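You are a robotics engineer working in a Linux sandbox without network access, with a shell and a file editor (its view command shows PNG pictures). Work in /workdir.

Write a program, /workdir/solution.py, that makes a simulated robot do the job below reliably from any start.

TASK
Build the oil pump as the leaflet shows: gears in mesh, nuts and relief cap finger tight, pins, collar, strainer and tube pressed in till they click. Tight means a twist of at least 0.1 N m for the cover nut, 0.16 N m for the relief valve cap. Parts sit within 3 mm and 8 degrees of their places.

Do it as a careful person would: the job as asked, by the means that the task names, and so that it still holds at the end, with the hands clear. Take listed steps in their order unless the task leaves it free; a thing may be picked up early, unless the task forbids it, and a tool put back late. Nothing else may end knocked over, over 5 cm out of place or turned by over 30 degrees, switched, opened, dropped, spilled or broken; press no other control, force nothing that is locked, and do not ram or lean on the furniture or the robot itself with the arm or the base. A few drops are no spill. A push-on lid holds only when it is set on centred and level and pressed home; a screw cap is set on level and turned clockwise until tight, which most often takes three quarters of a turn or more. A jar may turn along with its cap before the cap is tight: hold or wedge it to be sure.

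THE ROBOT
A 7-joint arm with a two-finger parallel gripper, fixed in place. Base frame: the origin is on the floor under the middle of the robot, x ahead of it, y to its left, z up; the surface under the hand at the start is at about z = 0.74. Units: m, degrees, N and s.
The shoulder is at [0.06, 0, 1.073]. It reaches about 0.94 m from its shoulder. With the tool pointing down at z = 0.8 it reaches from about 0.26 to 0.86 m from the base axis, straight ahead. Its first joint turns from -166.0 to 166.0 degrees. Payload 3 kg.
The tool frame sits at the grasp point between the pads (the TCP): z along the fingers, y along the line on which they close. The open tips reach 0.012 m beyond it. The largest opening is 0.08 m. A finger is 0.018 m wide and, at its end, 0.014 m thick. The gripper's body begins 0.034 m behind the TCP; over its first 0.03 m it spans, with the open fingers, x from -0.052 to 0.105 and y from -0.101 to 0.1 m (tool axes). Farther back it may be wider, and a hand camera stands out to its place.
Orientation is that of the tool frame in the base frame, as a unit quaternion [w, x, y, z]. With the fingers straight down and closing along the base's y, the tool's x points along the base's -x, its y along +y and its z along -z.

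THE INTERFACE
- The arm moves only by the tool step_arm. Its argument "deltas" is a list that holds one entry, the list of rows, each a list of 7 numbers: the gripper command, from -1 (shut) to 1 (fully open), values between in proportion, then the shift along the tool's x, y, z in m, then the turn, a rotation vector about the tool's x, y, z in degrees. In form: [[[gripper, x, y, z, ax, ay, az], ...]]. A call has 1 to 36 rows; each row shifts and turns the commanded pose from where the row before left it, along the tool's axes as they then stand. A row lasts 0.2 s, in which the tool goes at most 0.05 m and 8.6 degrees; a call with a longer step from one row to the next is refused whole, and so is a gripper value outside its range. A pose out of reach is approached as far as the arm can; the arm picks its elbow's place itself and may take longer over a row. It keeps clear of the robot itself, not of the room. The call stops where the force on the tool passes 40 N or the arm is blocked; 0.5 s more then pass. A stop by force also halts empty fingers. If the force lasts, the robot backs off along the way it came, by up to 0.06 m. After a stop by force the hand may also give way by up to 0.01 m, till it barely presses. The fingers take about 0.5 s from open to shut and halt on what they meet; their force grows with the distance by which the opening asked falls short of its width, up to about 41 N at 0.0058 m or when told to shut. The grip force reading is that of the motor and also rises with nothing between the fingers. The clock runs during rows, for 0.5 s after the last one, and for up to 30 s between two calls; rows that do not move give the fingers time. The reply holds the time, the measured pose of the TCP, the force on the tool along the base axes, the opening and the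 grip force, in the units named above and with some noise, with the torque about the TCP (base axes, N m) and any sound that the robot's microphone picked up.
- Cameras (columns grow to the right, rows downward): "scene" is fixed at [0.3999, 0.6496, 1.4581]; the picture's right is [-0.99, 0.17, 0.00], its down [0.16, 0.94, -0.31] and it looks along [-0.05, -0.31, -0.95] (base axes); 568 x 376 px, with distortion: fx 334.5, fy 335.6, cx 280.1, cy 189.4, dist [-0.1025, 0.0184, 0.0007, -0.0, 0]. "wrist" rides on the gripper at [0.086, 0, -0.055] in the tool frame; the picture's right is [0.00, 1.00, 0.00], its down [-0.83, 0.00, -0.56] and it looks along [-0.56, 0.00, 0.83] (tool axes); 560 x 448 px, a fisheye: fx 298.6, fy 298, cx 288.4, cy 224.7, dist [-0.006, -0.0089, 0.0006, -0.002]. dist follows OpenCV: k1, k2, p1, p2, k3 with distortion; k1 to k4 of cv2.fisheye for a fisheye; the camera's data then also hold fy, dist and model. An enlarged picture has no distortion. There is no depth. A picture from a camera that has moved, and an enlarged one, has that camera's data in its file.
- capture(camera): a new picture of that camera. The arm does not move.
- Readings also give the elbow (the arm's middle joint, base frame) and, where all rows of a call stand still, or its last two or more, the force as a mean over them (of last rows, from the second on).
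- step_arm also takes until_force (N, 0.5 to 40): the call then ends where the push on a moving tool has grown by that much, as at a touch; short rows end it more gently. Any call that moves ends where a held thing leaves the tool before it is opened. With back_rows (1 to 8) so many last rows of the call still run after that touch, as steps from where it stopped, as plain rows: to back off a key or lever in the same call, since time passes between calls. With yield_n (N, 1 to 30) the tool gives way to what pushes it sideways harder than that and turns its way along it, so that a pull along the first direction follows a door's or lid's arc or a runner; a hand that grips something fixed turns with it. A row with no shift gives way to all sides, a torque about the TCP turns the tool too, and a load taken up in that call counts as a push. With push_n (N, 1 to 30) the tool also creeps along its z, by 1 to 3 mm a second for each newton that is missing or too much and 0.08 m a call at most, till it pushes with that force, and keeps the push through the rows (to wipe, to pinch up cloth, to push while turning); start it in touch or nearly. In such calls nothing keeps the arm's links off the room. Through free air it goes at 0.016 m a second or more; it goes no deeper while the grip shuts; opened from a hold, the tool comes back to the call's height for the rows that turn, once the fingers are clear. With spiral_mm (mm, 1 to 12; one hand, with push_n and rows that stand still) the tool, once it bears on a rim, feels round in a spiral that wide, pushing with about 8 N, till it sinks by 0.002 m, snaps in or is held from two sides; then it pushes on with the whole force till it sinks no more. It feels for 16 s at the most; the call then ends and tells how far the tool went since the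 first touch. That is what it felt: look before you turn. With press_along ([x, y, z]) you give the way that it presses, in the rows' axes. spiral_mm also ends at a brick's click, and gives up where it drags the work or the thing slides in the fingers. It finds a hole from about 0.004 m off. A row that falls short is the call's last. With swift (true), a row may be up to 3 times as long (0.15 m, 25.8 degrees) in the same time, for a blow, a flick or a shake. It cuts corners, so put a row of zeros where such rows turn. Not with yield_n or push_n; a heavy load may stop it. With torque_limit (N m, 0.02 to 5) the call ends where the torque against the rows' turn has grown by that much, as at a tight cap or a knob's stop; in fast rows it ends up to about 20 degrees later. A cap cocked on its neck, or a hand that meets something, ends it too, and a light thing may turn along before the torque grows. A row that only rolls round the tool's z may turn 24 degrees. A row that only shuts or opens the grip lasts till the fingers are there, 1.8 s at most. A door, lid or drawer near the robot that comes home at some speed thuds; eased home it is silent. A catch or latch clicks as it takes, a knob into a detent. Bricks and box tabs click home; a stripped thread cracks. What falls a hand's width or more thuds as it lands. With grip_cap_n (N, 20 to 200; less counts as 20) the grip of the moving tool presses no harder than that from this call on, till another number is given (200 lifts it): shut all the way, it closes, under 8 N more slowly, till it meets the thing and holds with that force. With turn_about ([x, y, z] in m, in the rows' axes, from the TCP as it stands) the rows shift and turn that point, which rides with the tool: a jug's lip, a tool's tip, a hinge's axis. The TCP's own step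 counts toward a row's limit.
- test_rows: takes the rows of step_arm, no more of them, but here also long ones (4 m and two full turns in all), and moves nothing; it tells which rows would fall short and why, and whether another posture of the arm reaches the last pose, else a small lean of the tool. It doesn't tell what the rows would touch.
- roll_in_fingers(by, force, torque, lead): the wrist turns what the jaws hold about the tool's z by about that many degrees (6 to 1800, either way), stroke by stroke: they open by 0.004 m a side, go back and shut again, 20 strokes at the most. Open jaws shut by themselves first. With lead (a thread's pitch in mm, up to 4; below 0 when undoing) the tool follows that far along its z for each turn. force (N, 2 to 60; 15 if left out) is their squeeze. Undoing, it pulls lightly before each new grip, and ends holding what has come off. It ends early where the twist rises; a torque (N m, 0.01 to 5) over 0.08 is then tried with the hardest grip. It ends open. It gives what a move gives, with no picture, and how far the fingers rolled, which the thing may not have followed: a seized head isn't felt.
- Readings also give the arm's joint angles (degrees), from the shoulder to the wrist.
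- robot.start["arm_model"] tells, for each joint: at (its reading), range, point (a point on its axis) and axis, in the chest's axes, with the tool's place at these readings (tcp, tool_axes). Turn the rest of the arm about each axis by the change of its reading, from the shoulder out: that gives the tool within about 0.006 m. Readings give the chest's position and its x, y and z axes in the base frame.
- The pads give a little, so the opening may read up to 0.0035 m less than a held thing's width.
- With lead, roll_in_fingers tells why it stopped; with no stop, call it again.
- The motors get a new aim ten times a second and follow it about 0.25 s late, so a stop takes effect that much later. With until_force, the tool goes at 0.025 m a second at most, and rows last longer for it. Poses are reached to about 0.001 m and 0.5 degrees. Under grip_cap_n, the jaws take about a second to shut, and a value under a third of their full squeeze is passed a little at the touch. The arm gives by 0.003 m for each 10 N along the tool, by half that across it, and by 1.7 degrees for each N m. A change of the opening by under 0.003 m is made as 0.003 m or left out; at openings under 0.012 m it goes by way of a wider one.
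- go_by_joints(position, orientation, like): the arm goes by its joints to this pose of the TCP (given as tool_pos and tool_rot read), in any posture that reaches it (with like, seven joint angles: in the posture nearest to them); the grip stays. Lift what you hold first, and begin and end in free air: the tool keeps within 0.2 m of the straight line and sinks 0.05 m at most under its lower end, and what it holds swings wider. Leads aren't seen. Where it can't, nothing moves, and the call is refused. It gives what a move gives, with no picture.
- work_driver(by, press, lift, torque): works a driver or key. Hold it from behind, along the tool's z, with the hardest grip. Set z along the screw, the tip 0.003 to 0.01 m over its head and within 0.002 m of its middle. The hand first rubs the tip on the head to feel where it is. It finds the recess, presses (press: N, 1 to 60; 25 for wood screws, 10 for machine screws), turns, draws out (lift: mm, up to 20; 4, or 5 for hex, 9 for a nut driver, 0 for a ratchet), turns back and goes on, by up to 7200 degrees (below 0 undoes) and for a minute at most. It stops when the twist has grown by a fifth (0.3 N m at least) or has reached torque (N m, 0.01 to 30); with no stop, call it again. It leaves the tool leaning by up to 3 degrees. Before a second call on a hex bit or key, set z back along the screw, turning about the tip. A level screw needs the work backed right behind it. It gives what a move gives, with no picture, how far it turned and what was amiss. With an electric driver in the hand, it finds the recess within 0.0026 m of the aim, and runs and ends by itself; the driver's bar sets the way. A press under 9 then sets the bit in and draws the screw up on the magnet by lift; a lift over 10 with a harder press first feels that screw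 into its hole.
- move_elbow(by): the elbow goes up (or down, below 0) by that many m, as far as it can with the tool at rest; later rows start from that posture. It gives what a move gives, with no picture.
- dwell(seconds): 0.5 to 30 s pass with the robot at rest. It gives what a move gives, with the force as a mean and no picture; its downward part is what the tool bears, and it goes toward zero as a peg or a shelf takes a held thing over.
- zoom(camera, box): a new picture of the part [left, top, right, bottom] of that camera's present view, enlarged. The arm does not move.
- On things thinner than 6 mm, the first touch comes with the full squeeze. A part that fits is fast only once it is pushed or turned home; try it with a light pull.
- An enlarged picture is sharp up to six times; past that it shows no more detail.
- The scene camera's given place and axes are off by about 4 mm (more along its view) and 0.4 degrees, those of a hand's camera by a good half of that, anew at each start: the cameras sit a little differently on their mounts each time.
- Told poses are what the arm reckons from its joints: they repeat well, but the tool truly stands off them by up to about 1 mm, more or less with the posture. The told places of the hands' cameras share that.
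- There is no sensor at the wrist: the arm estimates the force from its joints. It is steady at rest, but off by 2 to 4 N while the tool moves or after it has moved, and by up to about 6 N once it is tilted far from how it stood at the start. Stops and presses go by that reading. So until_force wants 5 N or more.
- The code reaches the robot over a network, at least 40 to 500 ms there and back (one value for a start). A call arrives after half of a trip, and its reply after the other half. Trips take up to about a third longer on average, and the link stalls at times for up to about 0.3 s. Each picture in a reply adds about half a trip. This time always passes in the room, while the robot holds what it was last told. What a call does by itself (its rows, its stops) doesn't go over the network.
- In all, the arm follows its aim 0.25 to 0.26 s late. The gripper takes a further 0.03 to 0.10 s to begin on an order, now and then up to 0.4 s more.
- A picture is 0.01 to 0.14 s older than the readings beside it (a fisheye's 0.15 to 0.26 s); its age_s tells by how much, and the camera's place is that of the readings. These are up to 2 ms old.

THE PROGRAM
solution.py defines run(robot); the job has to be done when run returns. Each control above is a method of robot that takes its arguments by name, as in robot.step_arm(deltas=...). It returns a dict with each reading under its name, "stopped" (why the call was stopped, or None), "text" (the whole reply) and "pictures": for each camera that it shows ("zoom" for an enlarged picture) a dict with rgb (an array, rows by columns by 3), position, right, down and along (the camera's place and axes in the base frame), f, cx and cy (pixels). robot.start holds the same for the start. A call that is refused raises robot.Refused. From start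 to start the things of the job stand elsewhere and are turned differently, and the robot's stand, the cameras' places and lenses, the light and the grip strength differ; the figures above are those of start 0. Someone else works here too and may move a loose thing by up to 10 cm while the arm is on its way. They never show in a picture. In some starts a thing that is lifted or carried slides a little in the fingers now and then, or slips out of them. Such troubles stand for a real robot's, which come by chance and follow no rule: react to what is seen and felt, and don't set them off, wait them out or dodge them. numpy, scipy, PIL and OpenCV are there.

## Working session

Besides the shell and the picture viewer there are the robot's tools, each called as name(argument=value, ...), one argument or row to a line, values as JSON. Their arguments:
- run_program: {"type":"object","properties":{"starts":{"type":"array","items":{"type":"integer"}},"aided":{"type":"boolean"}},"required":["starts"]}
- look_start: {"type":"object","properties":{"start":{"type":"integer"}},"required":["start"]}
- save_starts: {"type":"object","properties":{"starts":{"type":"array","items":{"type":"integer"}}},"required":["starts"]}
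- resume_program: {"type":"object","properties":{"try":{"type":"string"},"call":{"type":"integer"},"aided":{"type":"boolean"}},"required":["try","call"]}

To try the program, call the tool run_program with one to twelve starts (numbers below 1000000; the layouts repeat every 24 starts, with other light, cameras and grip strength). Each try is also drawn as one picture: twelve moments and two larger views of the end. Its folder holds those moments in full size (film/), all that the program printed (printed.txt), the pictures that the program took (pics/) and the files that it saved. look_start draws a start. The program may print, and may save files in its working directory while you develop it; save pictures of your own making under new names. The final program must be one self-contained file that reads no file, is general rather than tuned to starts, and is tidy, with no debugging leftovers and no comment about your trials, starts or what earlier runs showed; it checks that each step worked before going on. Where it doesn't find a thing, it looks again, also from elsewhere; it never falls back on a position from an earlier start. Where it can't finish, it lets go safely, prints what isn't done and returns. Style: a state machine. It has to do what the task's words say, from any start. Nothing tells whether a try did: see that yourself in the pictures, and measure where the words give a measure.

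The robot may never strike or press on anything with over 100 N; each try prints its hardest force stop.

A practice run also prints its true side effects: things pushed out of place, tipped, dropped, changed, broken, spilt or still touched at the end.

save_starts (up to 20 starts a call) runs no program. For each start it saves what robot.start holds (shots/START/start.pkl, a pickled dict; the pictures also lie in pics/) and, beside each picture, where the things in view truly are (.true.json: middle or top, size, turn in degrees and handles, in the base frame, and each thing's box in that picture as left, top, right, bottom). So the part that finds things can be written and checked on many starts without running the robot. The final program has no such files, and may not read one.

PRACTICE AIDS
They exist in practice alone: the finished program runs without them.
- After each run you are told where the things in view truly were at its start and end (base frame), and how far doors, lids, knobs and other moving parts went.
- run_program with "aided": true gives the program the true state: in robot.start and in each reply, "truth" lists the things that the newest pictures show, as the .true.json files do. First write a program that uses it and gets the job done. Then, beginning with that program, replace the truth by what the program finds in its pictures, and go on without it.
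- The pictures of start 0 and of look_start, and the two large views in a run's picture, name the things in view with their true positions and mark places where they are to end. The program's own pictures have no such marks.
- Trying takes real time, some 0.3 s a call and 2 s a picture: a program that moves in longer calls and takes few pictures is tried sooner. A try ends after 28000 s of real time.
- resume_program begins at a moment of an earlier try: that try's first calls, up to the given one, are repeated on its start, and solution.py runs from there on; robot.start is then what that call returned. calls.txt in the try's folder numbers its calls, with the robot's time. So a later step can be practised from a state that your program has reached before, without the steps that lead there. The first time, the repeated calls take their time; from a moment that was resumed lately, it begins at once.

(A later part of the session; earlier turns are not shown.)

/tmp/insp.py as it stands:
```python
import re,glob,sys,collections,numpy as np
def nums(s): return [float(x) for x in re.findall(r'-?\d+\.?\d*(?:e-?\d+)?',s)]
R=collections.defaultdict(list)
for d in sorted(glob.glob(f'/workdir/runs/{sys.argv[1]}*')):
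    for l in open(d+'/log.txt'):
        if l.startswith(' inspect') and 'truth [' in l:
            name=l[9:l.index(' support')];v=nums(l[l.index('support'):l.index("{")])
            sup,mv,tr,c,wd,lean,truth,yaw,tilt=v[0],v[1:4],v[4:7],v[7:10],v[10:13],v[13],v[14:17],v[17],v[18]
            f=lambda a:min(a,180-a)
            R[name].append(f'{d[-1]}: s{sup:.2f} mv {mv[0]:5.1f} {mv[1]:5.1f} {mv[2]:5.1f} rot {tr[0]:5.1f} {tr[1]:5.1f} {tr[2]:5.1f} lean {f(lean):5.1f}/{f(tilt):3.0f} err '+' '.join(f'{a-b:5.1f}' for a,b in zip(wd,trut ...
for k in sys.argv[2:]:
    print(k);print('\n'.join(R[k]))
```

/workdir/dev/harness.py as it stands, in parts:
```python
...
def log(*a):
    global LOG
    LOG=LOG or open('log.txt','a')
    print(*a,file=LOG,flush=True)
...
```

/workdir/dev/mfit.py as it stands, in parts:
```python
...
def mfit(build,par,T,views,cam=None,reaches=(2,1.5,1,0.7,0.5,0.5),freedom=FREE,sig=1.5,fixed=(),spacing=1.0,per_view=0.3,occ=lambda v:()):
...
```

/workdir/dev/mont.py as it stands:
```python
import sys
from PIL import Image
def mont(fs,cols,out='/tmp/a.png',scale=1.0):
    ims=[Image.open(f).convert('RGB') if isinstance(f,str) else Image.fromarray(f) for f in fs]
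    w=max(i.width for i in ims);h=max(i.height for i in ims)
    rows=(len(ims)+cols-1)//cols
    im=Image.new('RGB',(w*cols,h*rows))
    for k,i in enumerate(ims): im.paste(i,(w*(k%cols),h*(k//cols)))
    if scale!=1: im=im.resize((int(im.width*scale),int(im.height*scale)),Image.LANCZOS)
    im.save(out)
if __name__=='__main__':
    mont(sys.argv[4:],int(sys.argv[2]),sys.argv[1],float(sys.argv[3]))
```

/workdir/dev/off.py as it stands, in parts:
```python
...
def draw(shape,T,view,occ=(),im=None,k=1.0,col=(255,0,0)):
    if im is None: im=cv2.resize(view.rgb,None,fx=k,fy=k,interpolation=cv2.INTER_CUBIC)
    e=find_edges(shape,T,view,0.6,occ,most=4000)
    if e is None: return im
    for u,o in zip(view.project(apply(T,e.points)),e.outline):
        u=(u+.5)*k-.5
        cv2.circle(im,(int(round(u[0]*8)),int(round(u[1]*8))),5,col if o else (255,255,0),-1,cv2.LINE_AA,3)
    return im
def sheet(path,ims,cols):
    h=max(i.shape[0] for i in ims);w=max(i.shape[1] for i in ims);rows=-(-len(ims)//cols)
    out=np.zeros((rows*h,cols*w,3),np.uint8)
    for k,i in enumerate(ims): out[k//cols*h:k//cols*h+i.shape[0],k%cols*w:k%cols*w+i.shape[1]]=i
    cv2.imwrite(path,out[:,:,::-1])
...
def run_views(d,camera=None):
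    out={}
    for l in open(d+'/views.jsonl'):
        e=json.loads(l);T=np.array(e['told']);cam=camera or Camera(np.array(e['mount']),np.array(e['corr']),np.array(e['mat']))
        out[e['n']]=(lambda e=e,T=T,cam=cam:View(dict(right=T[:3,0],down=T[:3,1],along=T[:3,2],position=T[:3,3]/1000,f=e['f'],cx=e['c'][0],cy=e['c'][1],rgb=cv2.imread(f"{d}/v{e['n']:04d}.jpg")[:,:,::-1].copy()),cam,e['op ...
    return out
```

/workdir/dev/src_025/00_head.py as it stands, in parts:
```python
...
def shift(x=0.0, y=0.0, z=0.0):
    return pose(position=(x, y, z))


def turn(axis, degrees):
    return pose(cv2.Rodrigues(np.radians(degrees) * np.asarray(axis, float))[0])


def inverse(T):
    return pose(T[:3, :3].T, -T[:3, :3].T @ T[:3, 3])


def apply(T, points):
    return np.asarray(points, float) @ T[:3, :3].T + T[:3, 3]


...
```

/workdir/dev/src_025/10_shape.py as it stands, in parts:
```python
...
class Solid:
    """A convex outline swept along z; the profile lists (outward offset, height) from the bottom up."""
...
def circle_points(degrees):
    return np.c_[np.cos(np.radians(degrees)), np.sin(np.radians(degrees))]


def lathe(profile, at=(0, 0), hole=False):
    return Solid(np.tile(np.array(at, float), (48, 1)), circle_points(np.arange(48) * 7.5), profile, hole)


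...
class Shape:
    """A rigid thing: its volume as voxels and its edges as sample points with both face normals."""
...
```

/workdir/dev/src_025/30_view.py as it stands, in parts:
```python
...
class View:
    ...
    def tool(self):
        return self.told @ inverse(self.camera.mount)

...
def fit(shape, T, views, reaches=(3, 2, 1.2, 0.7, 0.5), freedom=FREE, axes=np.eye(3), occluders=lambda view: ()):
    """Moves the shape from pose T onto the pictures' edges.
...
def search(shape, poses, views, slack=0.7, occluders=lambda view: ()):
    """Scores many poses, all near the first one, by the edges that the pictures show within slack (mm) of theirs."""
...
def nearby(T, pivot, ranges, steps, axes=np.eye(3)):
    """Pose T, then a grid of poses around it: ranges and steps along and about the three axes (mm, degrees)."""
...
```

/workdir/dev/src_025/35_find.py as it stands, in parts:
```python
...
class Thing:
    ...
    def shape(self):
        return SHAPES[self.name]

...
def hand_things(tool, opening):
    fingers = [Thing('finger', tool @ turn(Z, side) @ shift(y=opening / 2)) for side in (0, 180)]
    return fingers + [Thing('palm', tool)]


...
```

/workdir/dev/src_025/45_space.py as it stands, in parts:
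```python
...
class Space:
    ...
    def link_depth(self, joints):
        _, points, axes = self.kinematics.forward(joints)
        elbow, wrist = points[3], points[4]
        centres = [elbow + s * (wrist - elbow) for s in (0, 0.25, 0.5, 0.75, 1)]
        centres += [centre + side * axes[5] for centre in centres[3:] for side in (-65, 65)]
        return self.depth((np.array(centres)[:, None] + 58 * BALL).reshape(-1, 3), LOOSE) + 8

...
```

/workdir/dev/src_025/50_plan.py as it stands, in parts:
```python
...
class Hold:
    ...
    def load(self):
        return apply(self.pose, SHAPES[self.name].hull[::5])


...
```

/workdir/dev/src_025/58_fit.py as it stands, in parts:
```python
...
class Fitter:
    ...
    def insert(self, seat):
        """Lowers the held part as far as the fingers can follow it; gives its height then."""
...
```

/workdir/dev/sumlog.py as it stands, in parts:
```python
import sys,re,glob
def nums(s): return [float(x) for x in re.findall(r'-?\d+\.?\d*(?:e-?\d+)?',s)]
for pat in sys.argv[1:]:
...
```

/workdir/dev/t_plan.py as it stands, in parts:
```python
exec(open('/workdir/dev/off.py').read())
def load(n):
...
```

```bash
cd /workdir; python3 /tmp/insp.py 025 nut spring pin; cp /tmp/insp.py dev/insp.py; grep -n "inspect nut\|inspect spring" runs/025_start0/log.txt | cut -c1-60; ls runs/025_start0/ | grep hand | tr '\n' ' '
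```

```text
nut
0: s0.93 mv  -0.9   0.0  -0.6 rot   0.0  -0.8  -0.0 lean   1.2/  0 err   0.7  -0.3   0.0
0: s0.92 mv   0.1   0.1   0.1 rot   0.1   0.4  -0.2 lean   0.6/  1 err   0.9   0.9  -0.1
0: s0.77 mv   0.1   0.1  -1.1 rot  -0.1   3.2   0.3 lean   3.4/  1 err  -0.8   0.3   0.9
0: s0.82 mv   0.1   0.0   0.1 rot   0.0  -3.8   0.1 lean   3.7/  3 err  -0.4   0.7   0.3
0: s0.92 mv  -0.2   0.1  -0.3 rot   0.1  -0.6  -0.0 lean   0.5/  0 err   0.3   0.8   0.0
0: s0.73 mv  -0.1  -0.0  -0.1 rot   0.1  -0.2  -0.0 lean   0.4/  0 err   0.2   1.1   0.3
0: s0.77 mv  -0.4   0.1  -0.3 rot  -0.2  -1.2   0.2 lean   1.0/  0 err   0.2   1.5   0.2
0: s0.78 mv  -0.3   0.0   0.2 rot  -0.1  -0.0   0.4 lean   0.0/  1 err  -0.2   1.4   0.6
1: s0.87 mv  -2.0  -0.0   1.1 rot  -0.1   1.2   0.2 lean   1.5/  0 err  -1.3  -1.6  -0.2
1: s0.86 mv  -0.2   0.0   0.3 rot  -0.1  -4.2   0.1 lean   4.2/  1 err  -0.4   2.8  -0.4
1: s0.88 mv  -0.2   0.0  -0.3 rot  -0.5  -0.5  -0.3 lean   0.7/  1 err   1.5   0.3   1.2
1: s0.91 mv   0.1  -0.0   0.1 rot  -0.3   0.2   0.2 lean   0.3/  1 err   1.3   0.6   1.4
1: s0.81 mv  -0.4  -0.1  -0.4 rot  -0.1  -1.1   0.3 lean   1.2/  0 err   0.8   0.7   1.2
1: s0.77 mv  -0.2   0.1   0.2 rot  -0.1   0.3   0.0 lean   0.5/  1 err   1.2   0.9   1.4
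1: s0.89 mv  -1.4  -0.1   0.1 rot   0.0  -1.1  -0.4 lean   1.3/  0 err   1.8  -1.0   0.2
1: s0.86 mv   0.0  -0.0   0.0 rot  -0.1  -0.2   0.1 lean   0.3/  1 err   1.9   1.3   0.3
2: s0.93 mv  -0.9  -0.1  -0.0 rot  -0.1  -2.0   0.2 lean   1.6/  0 err   1.8   0.8   1.5
2: s0.93 mv   0.0  -0.1   0.0 rot  -0.1  -0.1   0.0 lean   0.3/  2 err   2.3  -0.5   0.9
2: s0.94 mv  -1.7   0.0   0.2 rot   0.1  -1.0   0.0 lean   1.4/  0 err   2.2  -0.5   0.9
2: s0.94 mv   0.0   0.0   0.0 rot   0.1   0.0   0.1 lean   0.1/  1 err   2.2  -0.2   0.8
2: s0.94 mv  -1.3  -0.0   0.5 rot  -0.1  -1.1  -0.1 lean   1.6/  0 err   2.1  -1.0   0.7
2: s0.89 mv  -2.3   0.1   1.4 rot   0.1  -1.5   0.1 lean   1.6/  1 err   4.3   1.5  -0.3
2: s0.93 mv  -0.7  -0.1   0.1 rot  -0.2  -1.5   0.0 lean   1.3/  0 err   1.9  -0.2   1.3
2: s0.93 mv  -0.0  -0.0  -0.0 rot   0.1  -0.3  -0.1 lean   0.2/  2 err   2.4   0.6   0.5
7: s0.90 mv  -0.5   0.3  -0.7 rot  -0.4  -1.0   0.1 lean   1.4/  1 err  -0.8  -0.1   0.7
7: s0.81 mv  -0.0  -0.0   0.0 rot  -0.1  -0.0  -0.1 lean   0.2/  1 err  -1.0   0.1   0.9
7: s0.78 mv   0.5   0.2  -0.8 rot  -0.0   3.8   0.0 lean   3.7/  0 err  -1.5  -1.0   1.3
7: s0.82 mv   0.1   0.0   0.1 rot   0.0  -4.2  -0.2 lean   4.3/  4 err  -1.4  -0.8   0.7
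7: s0.73 mv  -0.1   0.2  -0.7 rot  -0.1   3.5   0.0 lean   4.1/  0 err  -1.4  -0.6   0.5
7: s0.89 mv   0.1   0.0   0.1 rot   0.1  -4.3  -0.1 lean   4.3/  4 err  -0.6  -1.1   0.8
7: s0.91 mv  -1.2   0.3  -0.5 rot  -0.1  -1.1  -0.1 lean   1.4/  0 err 160.0 -390.8 -22.4
7: s0.85 mv  -0.2   0.2  -0.3 rot  -0.1  -0.1  -0.0 lean   0.6/  0 err 130.1 -161.4 -15.5
7: s0.77 mv   0.0   0.0  -0.2 rot   0.0   4.0   0.1 lean   3.9/  0 err -35.9  47.4  30.9
spring
0: s0.78 mv  -0.9   0.2  -0.6 rot  -0.0  -0.0  -0.2 lean   3.2/  1 err  -0.6   1.1   0.7
0: s0.79 mv  -1.5   0.0   1.6 rot  -0.0  -0.0  -0.2 lean   0.2/  3 err  -1.3   2.0  -1.0
1: s0.81 mv  -2.2  -0.3   1.5 rot  -0.0  -0.0   0.1 lean   0.4/  1 err   0.5   2.9  -0.8
1: s0.82 mv   0.0   0.0   0.0 rot   0.0  -0.0   0.1 lean   0.2/  1 err   0.6   2.6  -0.6
2: s0.86 mv  -0.5  -0.1   0.5 rot   0.0   0.0   0.2 lean   0.5/  0 err   2.5   1.1   0.2
2: s0.85 mv  -1.3   0.2   1.4 rot  -0.0  -0.0   0.1 lean   0.1/  0 err   0.6   3.1  -0.5
7: s0.79 mv   0.7   0.2  -1.0 rot   0.1  -8.0   0.7 lean  10.6/  1 err  -1.1  -1.4   1.5
7: s0.88 mv  -0.0  -0.1  -0.0 rot   0.0  -0.0   0.1 lean   0.2/ 10 err  -0.9  -0.5   1.5
pin
0: s0.88 mv   0.2   0.1   0.2 rot   0.0   2.8   0.1 lean  87.5/ 90 err   0.4   0.0   0.4
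0: s0.94 mv   0.0  -0.0   0.1 rot   0.0   0.3   0.1 lean   1.9/  5 err  -0.2   0.4   0.6
0: s0.97 mv  -0.2   0.2  -0.3 rot  -0.7  -0.0   0.1 lean   0.8/  1 err   0.1   1.0   0.5
0: s0.95 mv   0.0  -0.1   0.0 rot   0.2  -0.0   0.1 lean   0.2/  1 err  -0.1   0.6   0.6
0: s0.92 mv  -0.2   0.0   0.2 rot  -0.2  -3.3   0.4 lean  89.9/ 90 err   0.0   0.8   0.3
0: s0.95 mv  -0.1   0.1  -0.1 rot  -0.0  -3.4   0.2 lean  90.0/ 90 err   0.1   1.0   0.1
0: s0.81 mv  -0.8   0.1   1.9 rot   0.0   8.6   0.1 lean  81.7/ 89 err  -0.6  -1.3  -1.0
0: s0.97 mv   0.0   0.0   0.1 rot  -0.0   0.5  -0.0 lean   0.5/  8 err   0.4   0.2  -1.4
0: s0.97 mv  -0.2   0.1  -0.2 rot  -0.0  -0.4   0.1 lean   0.7/  0 err   0.0  -0.1   0.8
0: s0.95 mv  -0.0   0.0  -0.0 rot   0.0  -0.2  -0.0 lean   0.2/  0 err   0.3   0.6   1.0
1: s0.95 mv  -0.6  -0.0  -0.6 rot  -0.0   0.7  -0.1 lean  89.6/ 90 err   0.2  -0.9   1.4
1: s0.99 mv   0.0  -0.0   0.0 rot  -0.0   0.3  -0.1 lean   7.6/  8 err  -0.7   0.3   0.9
1: s0.92 mv  -0.2   0.0  -0.3 rot   0.2  -0.2  -0.0 lean   0.7/  0 err   0.0   1.1   1.2
1: s0.92 mv   0.0  -0.1   0.0 rot   0.1   0.0  -0.0 lean   0.2/  1 err   1.1   0.6   1.1
1: s0.93 mv  -0.1   0.0  -0.1 rot  -0.1  -7.0   0.1 lean  89.4/ 90 err   1.1   0.7   1.6
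1: s0.87 mv   0.0  -0.0   0.1 rot   0.1  -4.7   0.0 lean  89.4/ 90 err   0.9   0.5   1.4
1: s0.90 mv   0.6  -0.1   0.2 rot  -0.1   4.1  -0.3 lean  86.2/ 90 err   0.2  -0.7   1.4
1: s0.94 mv  -0.4  -0.0  -0.6 rot   0.1  -3.1   0.2 lean   3.1/  4 err  -0.6  -0.8   1.4
1: s0.94 mv  -0.1  -0.1  -0.1 rot   0.6  -0.3  -0.0 lean   0.8/  1 err   0.4   0.2   1.4
1: s0.94 mv   0.0  -0.0   0.0 rot   0.1   0.0  -0.1 lean   0.1/  1 err   0.6   0.1   1.5
2: s0.87 mv  -0.3  -0.0  -0.3 rot   0.0  -0.3   0.1 lean  89.8/ 90 err   1.0   1.1   1.7
2: s0.99 mv   0.1  -0.1   0.2 rot  -0.0   0.7  -0.2 lean   9.3/ 10 err   0.7   1.2   1.0
2: s0.95 mv  -0.1  -0.1  -0.1 rot   0.6  -0.1  -0.1 lean   0.9/  1 err   1.6   0.9   1.6
2: s0.94 mv  -0.0   0.0  -0.0 rot   0.1  -0.1  -0.1 lean   0.3/  1 err   1.0  -0.2   1.1
2: s0.94 mv  -0.2  -0.1  -0.1 rot   0.1   1.4   0.6 lean  88.5/ 89 err   1.4   1.7   1.2
2: s1.00 mv  -0.0  -0.0  -0.0 rot   0.0   0.4   0.0 lean   7.7/  8 err   0.5   1.6   2.0
2: s0.96 mv  -0.0   0.1  -0.0 rot  -0.8  -1.1   0.0 lean   1.0/  1 err   1.2   1.5   1.5
2: s0.93 mv   0.0  -0.0   0.0 rot  -0.1  -0.0   0.0 lean   0.0/  1 err   1.9   1.0   1.3
7: s0.88 mv   1.1   0.2  -0.1 rot   0.1   4.9   0.1 lean  84.8/ 90 err   1.1  -2.0  -0.4
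7: s0.96 mv  -0.8   0.1  -0.7 rot  -0.1  -4.7  -0.2 lean   4.7/  5 err  -1.2  -1.0   1.5
7: s0.90 mv  -0.1   0.1  -0.1 rot   0.6  -1.6  -0.1 lean   1.4/  1 err  -0.7  -0.3   0.8
7: s0.91 mv   0.0   0.1   0.0 rot   0.2   0.4  -0.0 lean   0.6/  1 err  -0.6  -0.4   0.9
7: s0.90 mv  -0.1   0.2  -0.1 rot  -0.0  -0.3  -0.2 lean  89.8/ 90 err   0.1  -0.9   1.2
7: s0.95 mv   0.0   0.0   0.0 rot  -0.0   0.1  -0.2 lean  89.7/ 90 err  -0.6  -0.2   0.9
7: s0.80 mv   0.3   0.3   0.7 rot  -0.0   3.1   0.1 lean  87.2/ 90 err   0.5  -0.4   0.3
7: s0.98 mv  -0.3   0.0   0.8 rot  -0.1   2.1  -0.3 lean   0.5/  5 err  -0.5  -0.9   1.0
7: s0.93 mv   0.1   0.1   0.1 rot   0.7  -1.2  -0.1 lean   1.1/  1 err  -1.2   0.1   1.5
7: s0.94 mv   0.1   0.1   0.2 rot  -0.5  -0.1  -0.2 lean   0.4/  1 err  -1.2  -0.3   1.1
179: inspect nut support 0.9319703659541508 moved [-0.93  0.
182: inspect nut support 0.9236100641602178 moved [0.09 0.09
196: inspect nut support 0.7709011186836449 moved [ 0.08  0.
199: inspect nut support 0.8214690222419577 moved [0.08 0.02
214: inspect nut support 0.9203620884726968 moved [-0.25  0.
217: inspect nut support 0.7293830687389963 moved [-0.1  -0.
232: inspect nut support 0.7653999436916453 moved [-0.42  0.
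235: inspect nut support 0.7816086909284555 moved [-0.28  0.
262: inspect spring support 0.7753434255189219 moved [-0.86 
265: inspect spring support 0.7870130171192528 moved [-1.54 
o0075_hand.jpg o0082_hand.jpg o0098_hand.jpg o0105_hand.jpg o0259_hand.jpg o0265_hand.jpg o0281_hand.jpg o0287_hand.jpg o0303_hand.jpg o0310_hand.jpg o0331_hand.jpg o0337_hand.jpg o0353_hand.jpg o0361_hand.jpg o0390_hand.jpg o0395_hand.jpg o0411_hand.jpg o0418_hand.jpg o0437_hand.jpg o0444_hand.jpg o0463_hand.jpg o0470_hand.jpg o0491_hand.jpg o0498_hand.jpg o0520_hand.jpg o0527_hand.jpg o0550_hand.jpg o0557_hand.jpg o0580_hand.jpg o0587_hand.jpg o0611_hand.jpg o0619_hand.jpg o0638_hand.jpg o0646_hand.jpg o0670_hand.jpg o0677_hand.jpg o0701_hand.jpg o0711_hand.jpg o0729_hand.jpg o0736_hand.jpg o0765_hand.jpg o0773_hand.jpg o0790_hand.jpg o0797_hand.jpg o0825_hand.jpg o0830_hand.jpg o0846_hand.jpg o0854_hand.jpg o0871_hand.jpg o0878_hand.jpg 
```

```bash
cd /workdir; cat > /tmp/handfiles.py <<'E'
import glob,sys
def hand_files(d,name):
    L=[l for l in open(d+'/log.txt') if l.startswith(' inspect')]
    F=sorted(glob.glob(d+'/o*_hand.jpg'))
    assert len(L)==len(F),(len(L),len(F))
    return [(f,l) for f,l in zip(F,L) if l[9:l.index(' support')]==name]
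if __name__=='__main__':
    for d in sorted(glob.glob('/workdir/runs/'+sys.argv[1]+'*')):
        for f,l in hand_files(d,sys.argv[2]): print(f)
E
python3 /tmp/handfiles.py 025 nut > /tmp/nut.txt; python3 /tmp/handfiles.py 025 spring > /tmp/spr.txt; python3 dev/mont.py /tmp/m.png 4 0.7 $(sed -n '3p;4p;9p;10p;21p;22p' /tmp/nut.txt) $(sed -n '2p;7p' /tmp/spr.txt)
```

```text
(no output)
```

View /tmp/m.png

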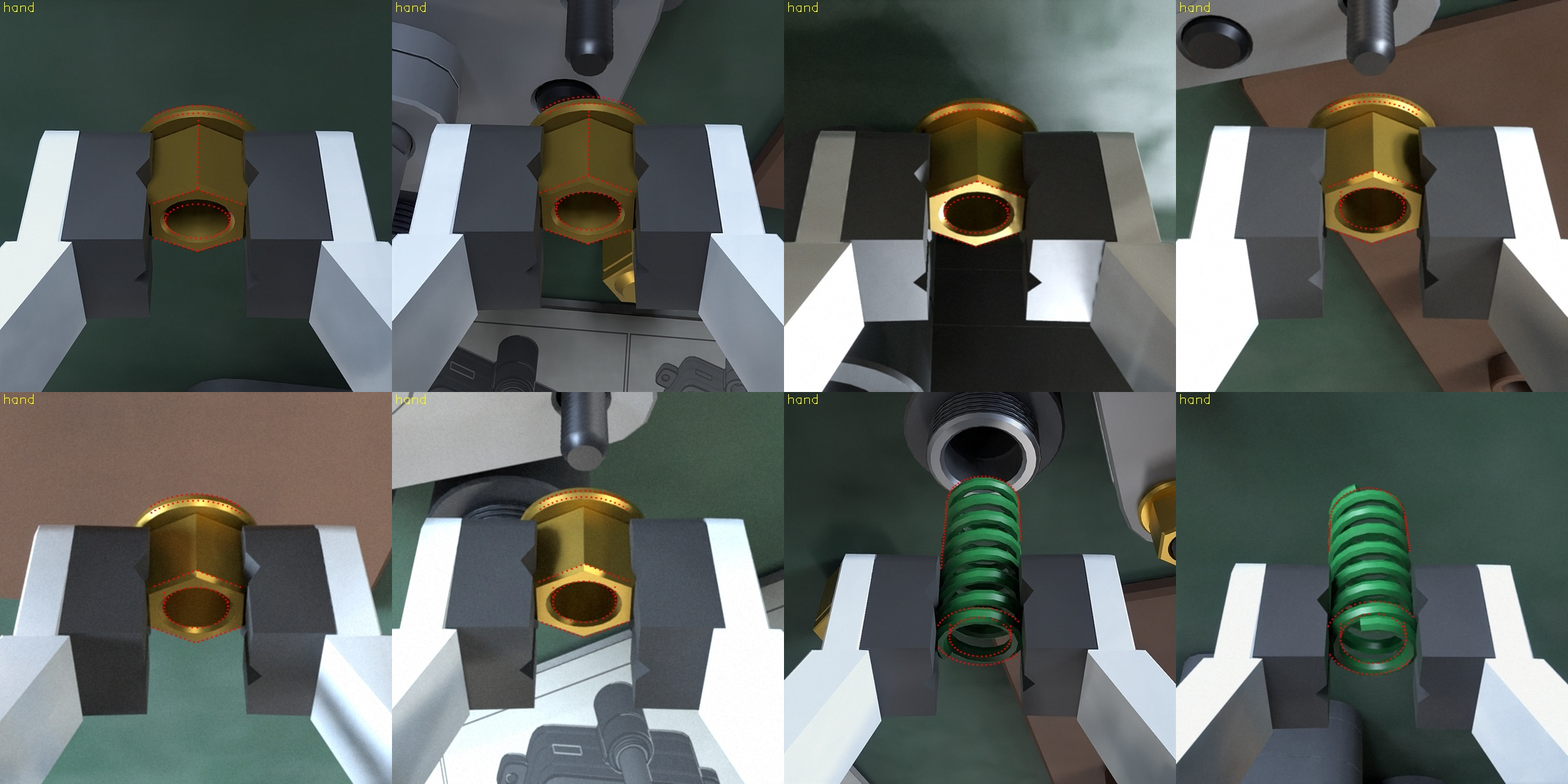

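```bash
cd /workdir; cat dev/mfit.py; python3 -c "
import json
L=json.load(open('runs/006_start1/log.json'))
print([(e['name'],e['file']) for e in L if 'nut' in e['name'] or 'spring' in e['name']])"
```

```text
"""offline fitting of model dimensions"""
import os;os.environ['OPENBLAS_NUM_THREADS']='1'
import sys,glob;sys.path.insert(0,'/workdir/dev')
from util import *
for f in ('00_head','10_shape','30_view'): exec(open(f'/workdir/dev/src/{f}.py').read())
MOUNT=pose(np.column_stack([Y,np.cross(CAMZ,Y),CAMZ]),1000*CAMP)
def draw(shape,T,view,occ=(),im=None,k=1.0,col=(255,0,0)):
    if im is None: im=cv2.resize(view.rgb,None,fx=k,fy=k,interpolation=cv2.INTER_CUBIC)
    e=find_edges(shape,T,view,0.6,occ,most=4000)
    if e is None: return im
    for u,o in zip(view.project(apply(T,e.points)),e.outline):
        u=(u+.5)*k-.5
        cv2.circle(im,(int(round(u[0]*8)),int(round(u[1]*8))),6,col if o else (255,255,0),-1,cv2.LINE_AA,3)
    return im
def nearest_motion(S0,S1,pts):
    """move of edge sample pts when solids S0 become S1 (same topology)"""
    A0=np.vstack([np.concatenate([s.vertices().reshape(-1,3)]) for s in S0]);A1=np.vstack([s.vertices().reshape(-1,3) for s in S1])
    return A0,A1
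def segs(S):
    a=[];b=[]
    for s in S:
        V=s.vertices();ah=np.roll(V,-1,axis=1)
        a+=[V.reshape(-1,3),V[:-1].reshape(-1,3)];b+=[ah.reshape(-1,3),V[1:].reshape(-1,3)]
    return np.vstack(a),np.vstack(b)
def locate(S,pts):
    a,b=segs(S);d=b-a;dd=np.maximum(np.sum(d*d,-1),1e-9)
    pd=pts@d.T-np.sum(a*d,1);t=np.clip(pd/dd,0,1)
    k=(np.sum(a*a,1)-2*pts@a.T-2*t*pd+t*t*dd).argmin(1)
    return k,t[np.arange(len(k)),k]
def mfit(build,par,T,views,cam=None,reaches=(2,1.5,1,0.7,0.5,0.5),freedom=FREE,sig=1.5,fixed=(),spacing=1.0,per_view=0.3,occ=lambda v:()):
    names=[n for n in par if n not in fixed];par=dict(par);p0=dict(par);n=len(names);nv=len(views)
    moved=np.zeros(6)
    for reach in reaches:
        S=build(**par);shape=Shape(S,spacing);pivot=apply(T,shape.centre)
        N=12+n+3*nv;H=np.zeros((N,N));g=np.zeros(N);a0,b0=segs(S);D=[]
        for nm in names:
            a1,b1=segs(build(**{**par,nm:par[nm]+0.01}));D.append(((a1-a0)/0.01,(b1-b0)/0.01))
        rms=[]
        for iv,v in enumerate(views):
            e=find_edges(shape,T,v,reach,occ(v),most=1500)
            if e is None: continue
            r,Jt,Jc=edge_equations(e,T,pivot);K,F=locate(S,e.points);sl=Jt[:,:3]@T[:3,:3]
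            J=np.zeros((len(r),N));J[:,:6]=Jt;J[:,6:12]=Jc;J[:,12+n+3*iv:15+n+3*iv]=-Jt[:,:3]
            for i,(da,db) in enumerate(D): J[:,12+i]=np.sum(sl*(da[K]*(1-F[:,None])+db[K]*F[:,None]),1)
            w=robust_weights(e,r,reach)/0.5**2;H+=J.T@(w[:,None]*J);g+=J.T@(w*r);rms.append(np.sqrt(np.sum(w*r*r)/w.sum()))
        pr=np.r_[1/np.array(freedom,float)**2,([1/3**2]*3+[1/.3**2]*3) if cam else [1e9]*6,[1/sig**2]*n,[1/per_view**2]*(3*nv)]
        cur=np.r_[moved,np.zeros(6),[par[k]-p0[k] for k in names],np.concatenate([getattr(v,'dt',np.zeros(3)) for v in views])]
        st=-np.linalg.solve(H+np.diag(pr),g+pr*cur)
        T=about(pivot,motion(st[:6]))@T;moved+=st[:6]
        if cam: cam.correction=cam.correction@motion(st[6:12])
        for i,k in enumerate(names): par[k]+=st[12+i]
        for iv,v in enumerate(views):
            d=st[12+n+3*iv:15+n+3*iv];v.told=shift(*d)@v.told;v.dt=getattr(v,'dt',np.zeros(3))+d
    print('rms',np.round(rms,2));print({k:round(float(v),2) for k,v in par.items()})
    return par,T,Shape(build(**par),spacing)
[('spring', 'v_spring_20.png'), ('spring', 'v_spring_21.png'), ('spring', 'v_spring_22.png'), ('spring', 'v_spring_23.png'), ('nut', 'v_nut_35.png'), ('nut', 'v_nut_36.png')]
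```

```bash
cd /workdir; python3 - <<'E'
import cv2,numpy as np,re
F=[l.strip() for l in open('/tmp/nut.txt')]
ims=[]
for f in ['runs/006_start1/v_nut_35.png','runs/006_start1/v_nut_36.png']:
    im=cv2.imread(f);h=im.shape[0];ims.append(cv2.resize(im[h//4:3*h//4,h//4:3*h//4],(500,500),interpolation=cv2.INTER_CUBIC))
f=F[9].replace('/o','/v').replace('_hand','')
im=cv2.imread(f.replace('/wvrkdir','/workdir'));ims.append(cv2.resize(im[110:370,150:410],(500,500),interpolation=cv2.INTER_CUBIC))
for f in ['runs/006_start1/v_spring_20.png','runs/006_start1/v_spring_21.png','runs/006_start1/v_spring_23.png']:
    im=cv2.imread(f);h=im.shape[0];ims.append(cv2.resize(im[h//6:5*h//6,h//6:5*h//6],(500,500),interpolation=cv2.INTER_CUBIC))
cv2.imwrite('/tmp/m.png',np.vstack([np.hstack(ims[:3]),np.hstack(ims[3:])]))
E
```

```text
(no output)
```

View /tmp/m.png

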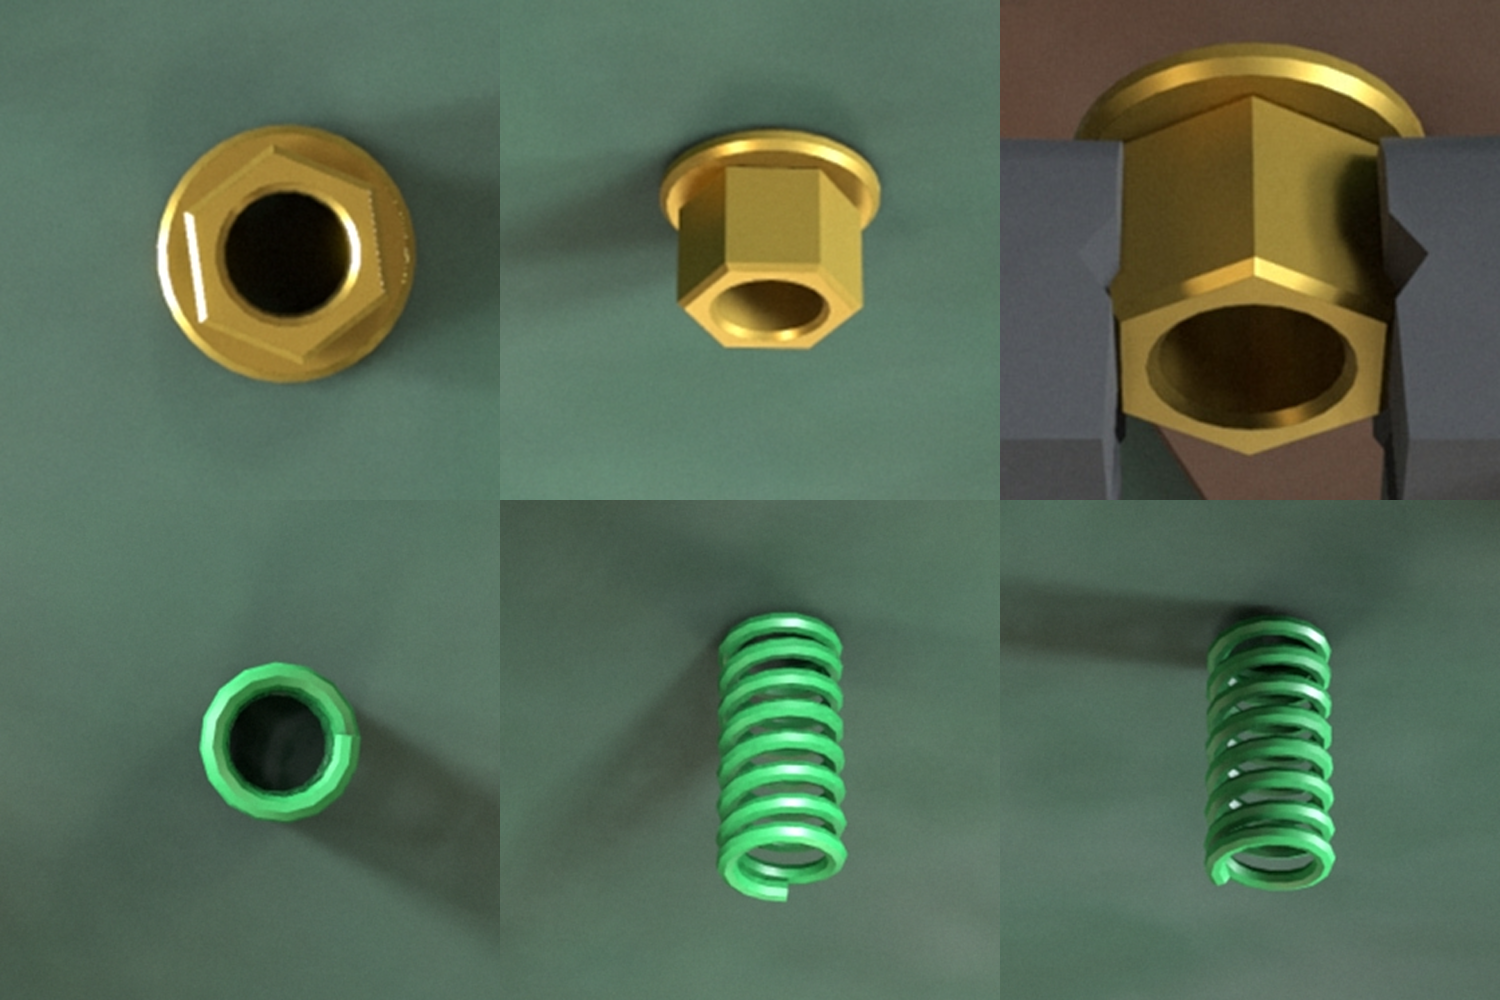

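```bash
cd /workdir; cat > /tmp/fitnut.py <<'E'
exec(open('/workdir/dev/off.py').read())
src=open('/workdir/dev/mfit.py').read();exec(src[src.index('def segs'):])
import re
sys.path.insert(0,'/tmp')
from handfiles import hand_files
def nums(s): return [float(x) for x in re.findall(r'-?\d+\.?\d*(?:e-?\d+)?',s)]
HEX=circle_points(30+60*np.arange(6))*2/np.sqrt(3)
def build(r,z1,r2,z2,z3,a2,z4,b,b2,zb,z0):
    return [lathe([(r,z0),(r,z1),(r2,z2)]),Solid(0*HEX,HEX,[(6.5,z2),(6.5,z3),(a2,z4)]),lathe([(b,0),(b,zb),(b2,z4)],hole=True)]
par=dict(r=9,z1=1.4,r2=8.4,z2=2,z3=11.4,a2=5.9,z4=12,b=4.2,b2=4.85,zb=11.4,z0=0.3)
ims=[]
for d in sorted(glob.glob('/workdir/runs/025*')):
    V=run_views(d)
    for f,l in hand_files(d,'nut')[1:8:3]:
        v=V[int(f.split('/')[-1][1:5])]();c=np.array(nums(l[l.index('centre in'):])[:3])
        T=v.tool@shift(*c)@turn(X,180)@turn(Z,30)@shift(z=-6.2)
        occ=lambda v:[(t.shape,t.pose) for t in hand_things(v.tool,v.opening)]
        S=Shape(build(**par),0.5,0.25)
        P=nearby(T,apply(T,S.centre),(2,0,2,0,0,0),(.3,1,.3,1,1,1),v.tool[:3,:3]);T=P[search(S,P,[v],0.1,occ).argmax()]
        T=fit(S,T,[v],(.6,.4,.3,.3),(2,1,2,.3,.3,3),v.tool[:3,:3],occ)
        p,T2,S2=mfit(build,par,T,[v],reaches=(.4,.3,.3),freedom=(1,1,1,.2,.2,2),sig=.3,fixed=('z4',),spacing=.5,per_view=.01,occ=occ)
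        print(c,apply(inverse(v.tool)@T,[0,0,6.2]),apply(inverse(v.tool)@T2,[0,0,6.2]))
        ims.append(draw(S,T,v,occ(v),k=1.5)[180:600,220:620])
sheet('/tmp/m.png',ims,4)
E
python3 /tmp/fitnut.py 2>&1 | grep -v rms
```

```text
{'r': 8.95, 'z1': 1.34, 'r2': 8.39, 'z2': 2.01, 'z3': 11.45, 'a2': 5.96, 'z4': 12.0, 'b': 4.28, 'b2': 4.82, 'zb': 11.44, 'z0': 0.42}
[-0.77  0.14  8.74] [0.42 0.07 7.6 ] [0.33 0.09 7.68]
{'r': 8.96, 'z1': 1.34, 'r2': 8.4, 'z2': 2.0, 'z3': 11.45, 'a2': 5.95, 'z4': 12.0, 'b': 4.29, 'b2': 4.83, 'zb': 11.46, 'z0': 0.41}
[-0.46  0.09  7.95] [0.02 0.06 7.32] [-0.04  0.08  7.37]
{'r': 8.95, 'z1': 1.35, 'r2': 8.41, 'z2': 1.99, 'z3': 11.42, 'a2': 5.97, 'z4': 12.0, 'b': 4.29, 'b2': 4.82, 'zb': 11.45, 'z0': 0.4}
[-0.49  0.1   8.49] [0.21 0.12 7.81] [0.18 0.12 7.85]
{'r': 9.0, 'z1': 1.32, 'r2': 8.43, 'z2': 1.97, 'z3': 11.42, 'a2': 5.99, 'z4': 12.0, 'b': 4.28, 'b2': 4.81, 'zb': 11.44, 'z0': 0.38}
[-2.37 -0.01 10.19] [ 0.36 -0.02  8.22] [ 0.47 -0.02  8.19]
{'r': 8.99, 'z1': 1.35, 'r2': 8.4, 'z2': 2.0, 'z3': 11.42, 'a2': 5.97, 'z4': 12.0, 'b': 4.27, 'b2': 4.8, 'zb': 11.43, 'z0': 0.38}
[ 0.09 -0.07  8.41] [ 0.71 -0.06  7.72] [ 0.72 -0.08  7.76]
{'r': 8.97, 'z1': 1.35, 'r2': 8.4, 'z2': 2.0, 'z3': 11.42, 'a2': 5.96, 'z4': 12.0, 'b': 4.27, 'b2': 4.82, 'zb': 11.42, 'z0': 0.37}
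[-1.48 -0.05  8.97] [ 0.26 -0.05  7.47] [ 0.25 -0.07  7.51]
{'r': 8.97, 'z1': 1.36, 'r2': 8.36, 'z2': 2.03, 'z3': 11.44, 'a2': 5.97, 'z4': 12.0, 'b': 4.26, 'b2': 4.81, 'zb': 11.43, 'z0': 0.37}
[-0.69 -0.1   8.33] [ 0.95 -0.09  6.97] [ 0.87 -0.07  7.06]
{'r': 8.99, 'z1': 1.36, 'r2': 8.37, 'z2': 2.03, 'z3': 11.43, 'a2': 5.95, 'z4': 12.0, 'b': 4.28, 'b2': 4.82, 'zb': 11.45, 'z0': 0.35}
[-1.59 -0.03  9.41] [ 0.15 -0.04  7.97] [ 0.11 -0.01  8.03]
{'r': 8.97, 'z1': 1.34, 'r2': 8.38, 'z2': 2.02, 'z3': 11.43, 'a2': 5.98, 'z4': 12.0, 'b': 4.26, 'b2': 4.83, 'zb': 11.45, 'z0': 0.39}
[-0.65 -0.13  8.74] [ 0.71 -0.07  7.56] [ 0.67 -0.07  7.61]
{'r': 8.95, 'z1': 1.34, 'r2': 8.41, 'z2': 1.99, 'z3': 11.4, 'a2': 5.96, 'z4': 12.0, 'b': 4.28, 'b2': 4.84, 'zb': 11.44, 'z0': 0.4}
[-0.25  0.3   7.97] [0.84 0.2  6.98] [0.83 0.22 7.  ]
{'r': 8.98, 'z1': 1.34, 'r2': 8.41, 'z2': 1.99, 'z3': 11.41, 'a2': 5.93, 'z4': 12.0, 'b': 4.27, 'b2': 4.8, 'zb': 11.45, 'z0': 0.38}
[0.02 0.24 8.  ] [0.25 0.21 7.61] [0.25 0.24 7.63]
{'r': 8.98, 'z1': 1.32, 'r2': 8.42, 'z2': 1.98, 'z3': 11.43, 'a2': 5.96, 'z4': 12.0, 'b': 4.27, 'b2': 4.82, 'zb': 11.44, 'z0': 0.39}
[-0.65  0.24  8.69] [-0.41  0.18  8.15] [-0.37  0.21  8.15]
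```

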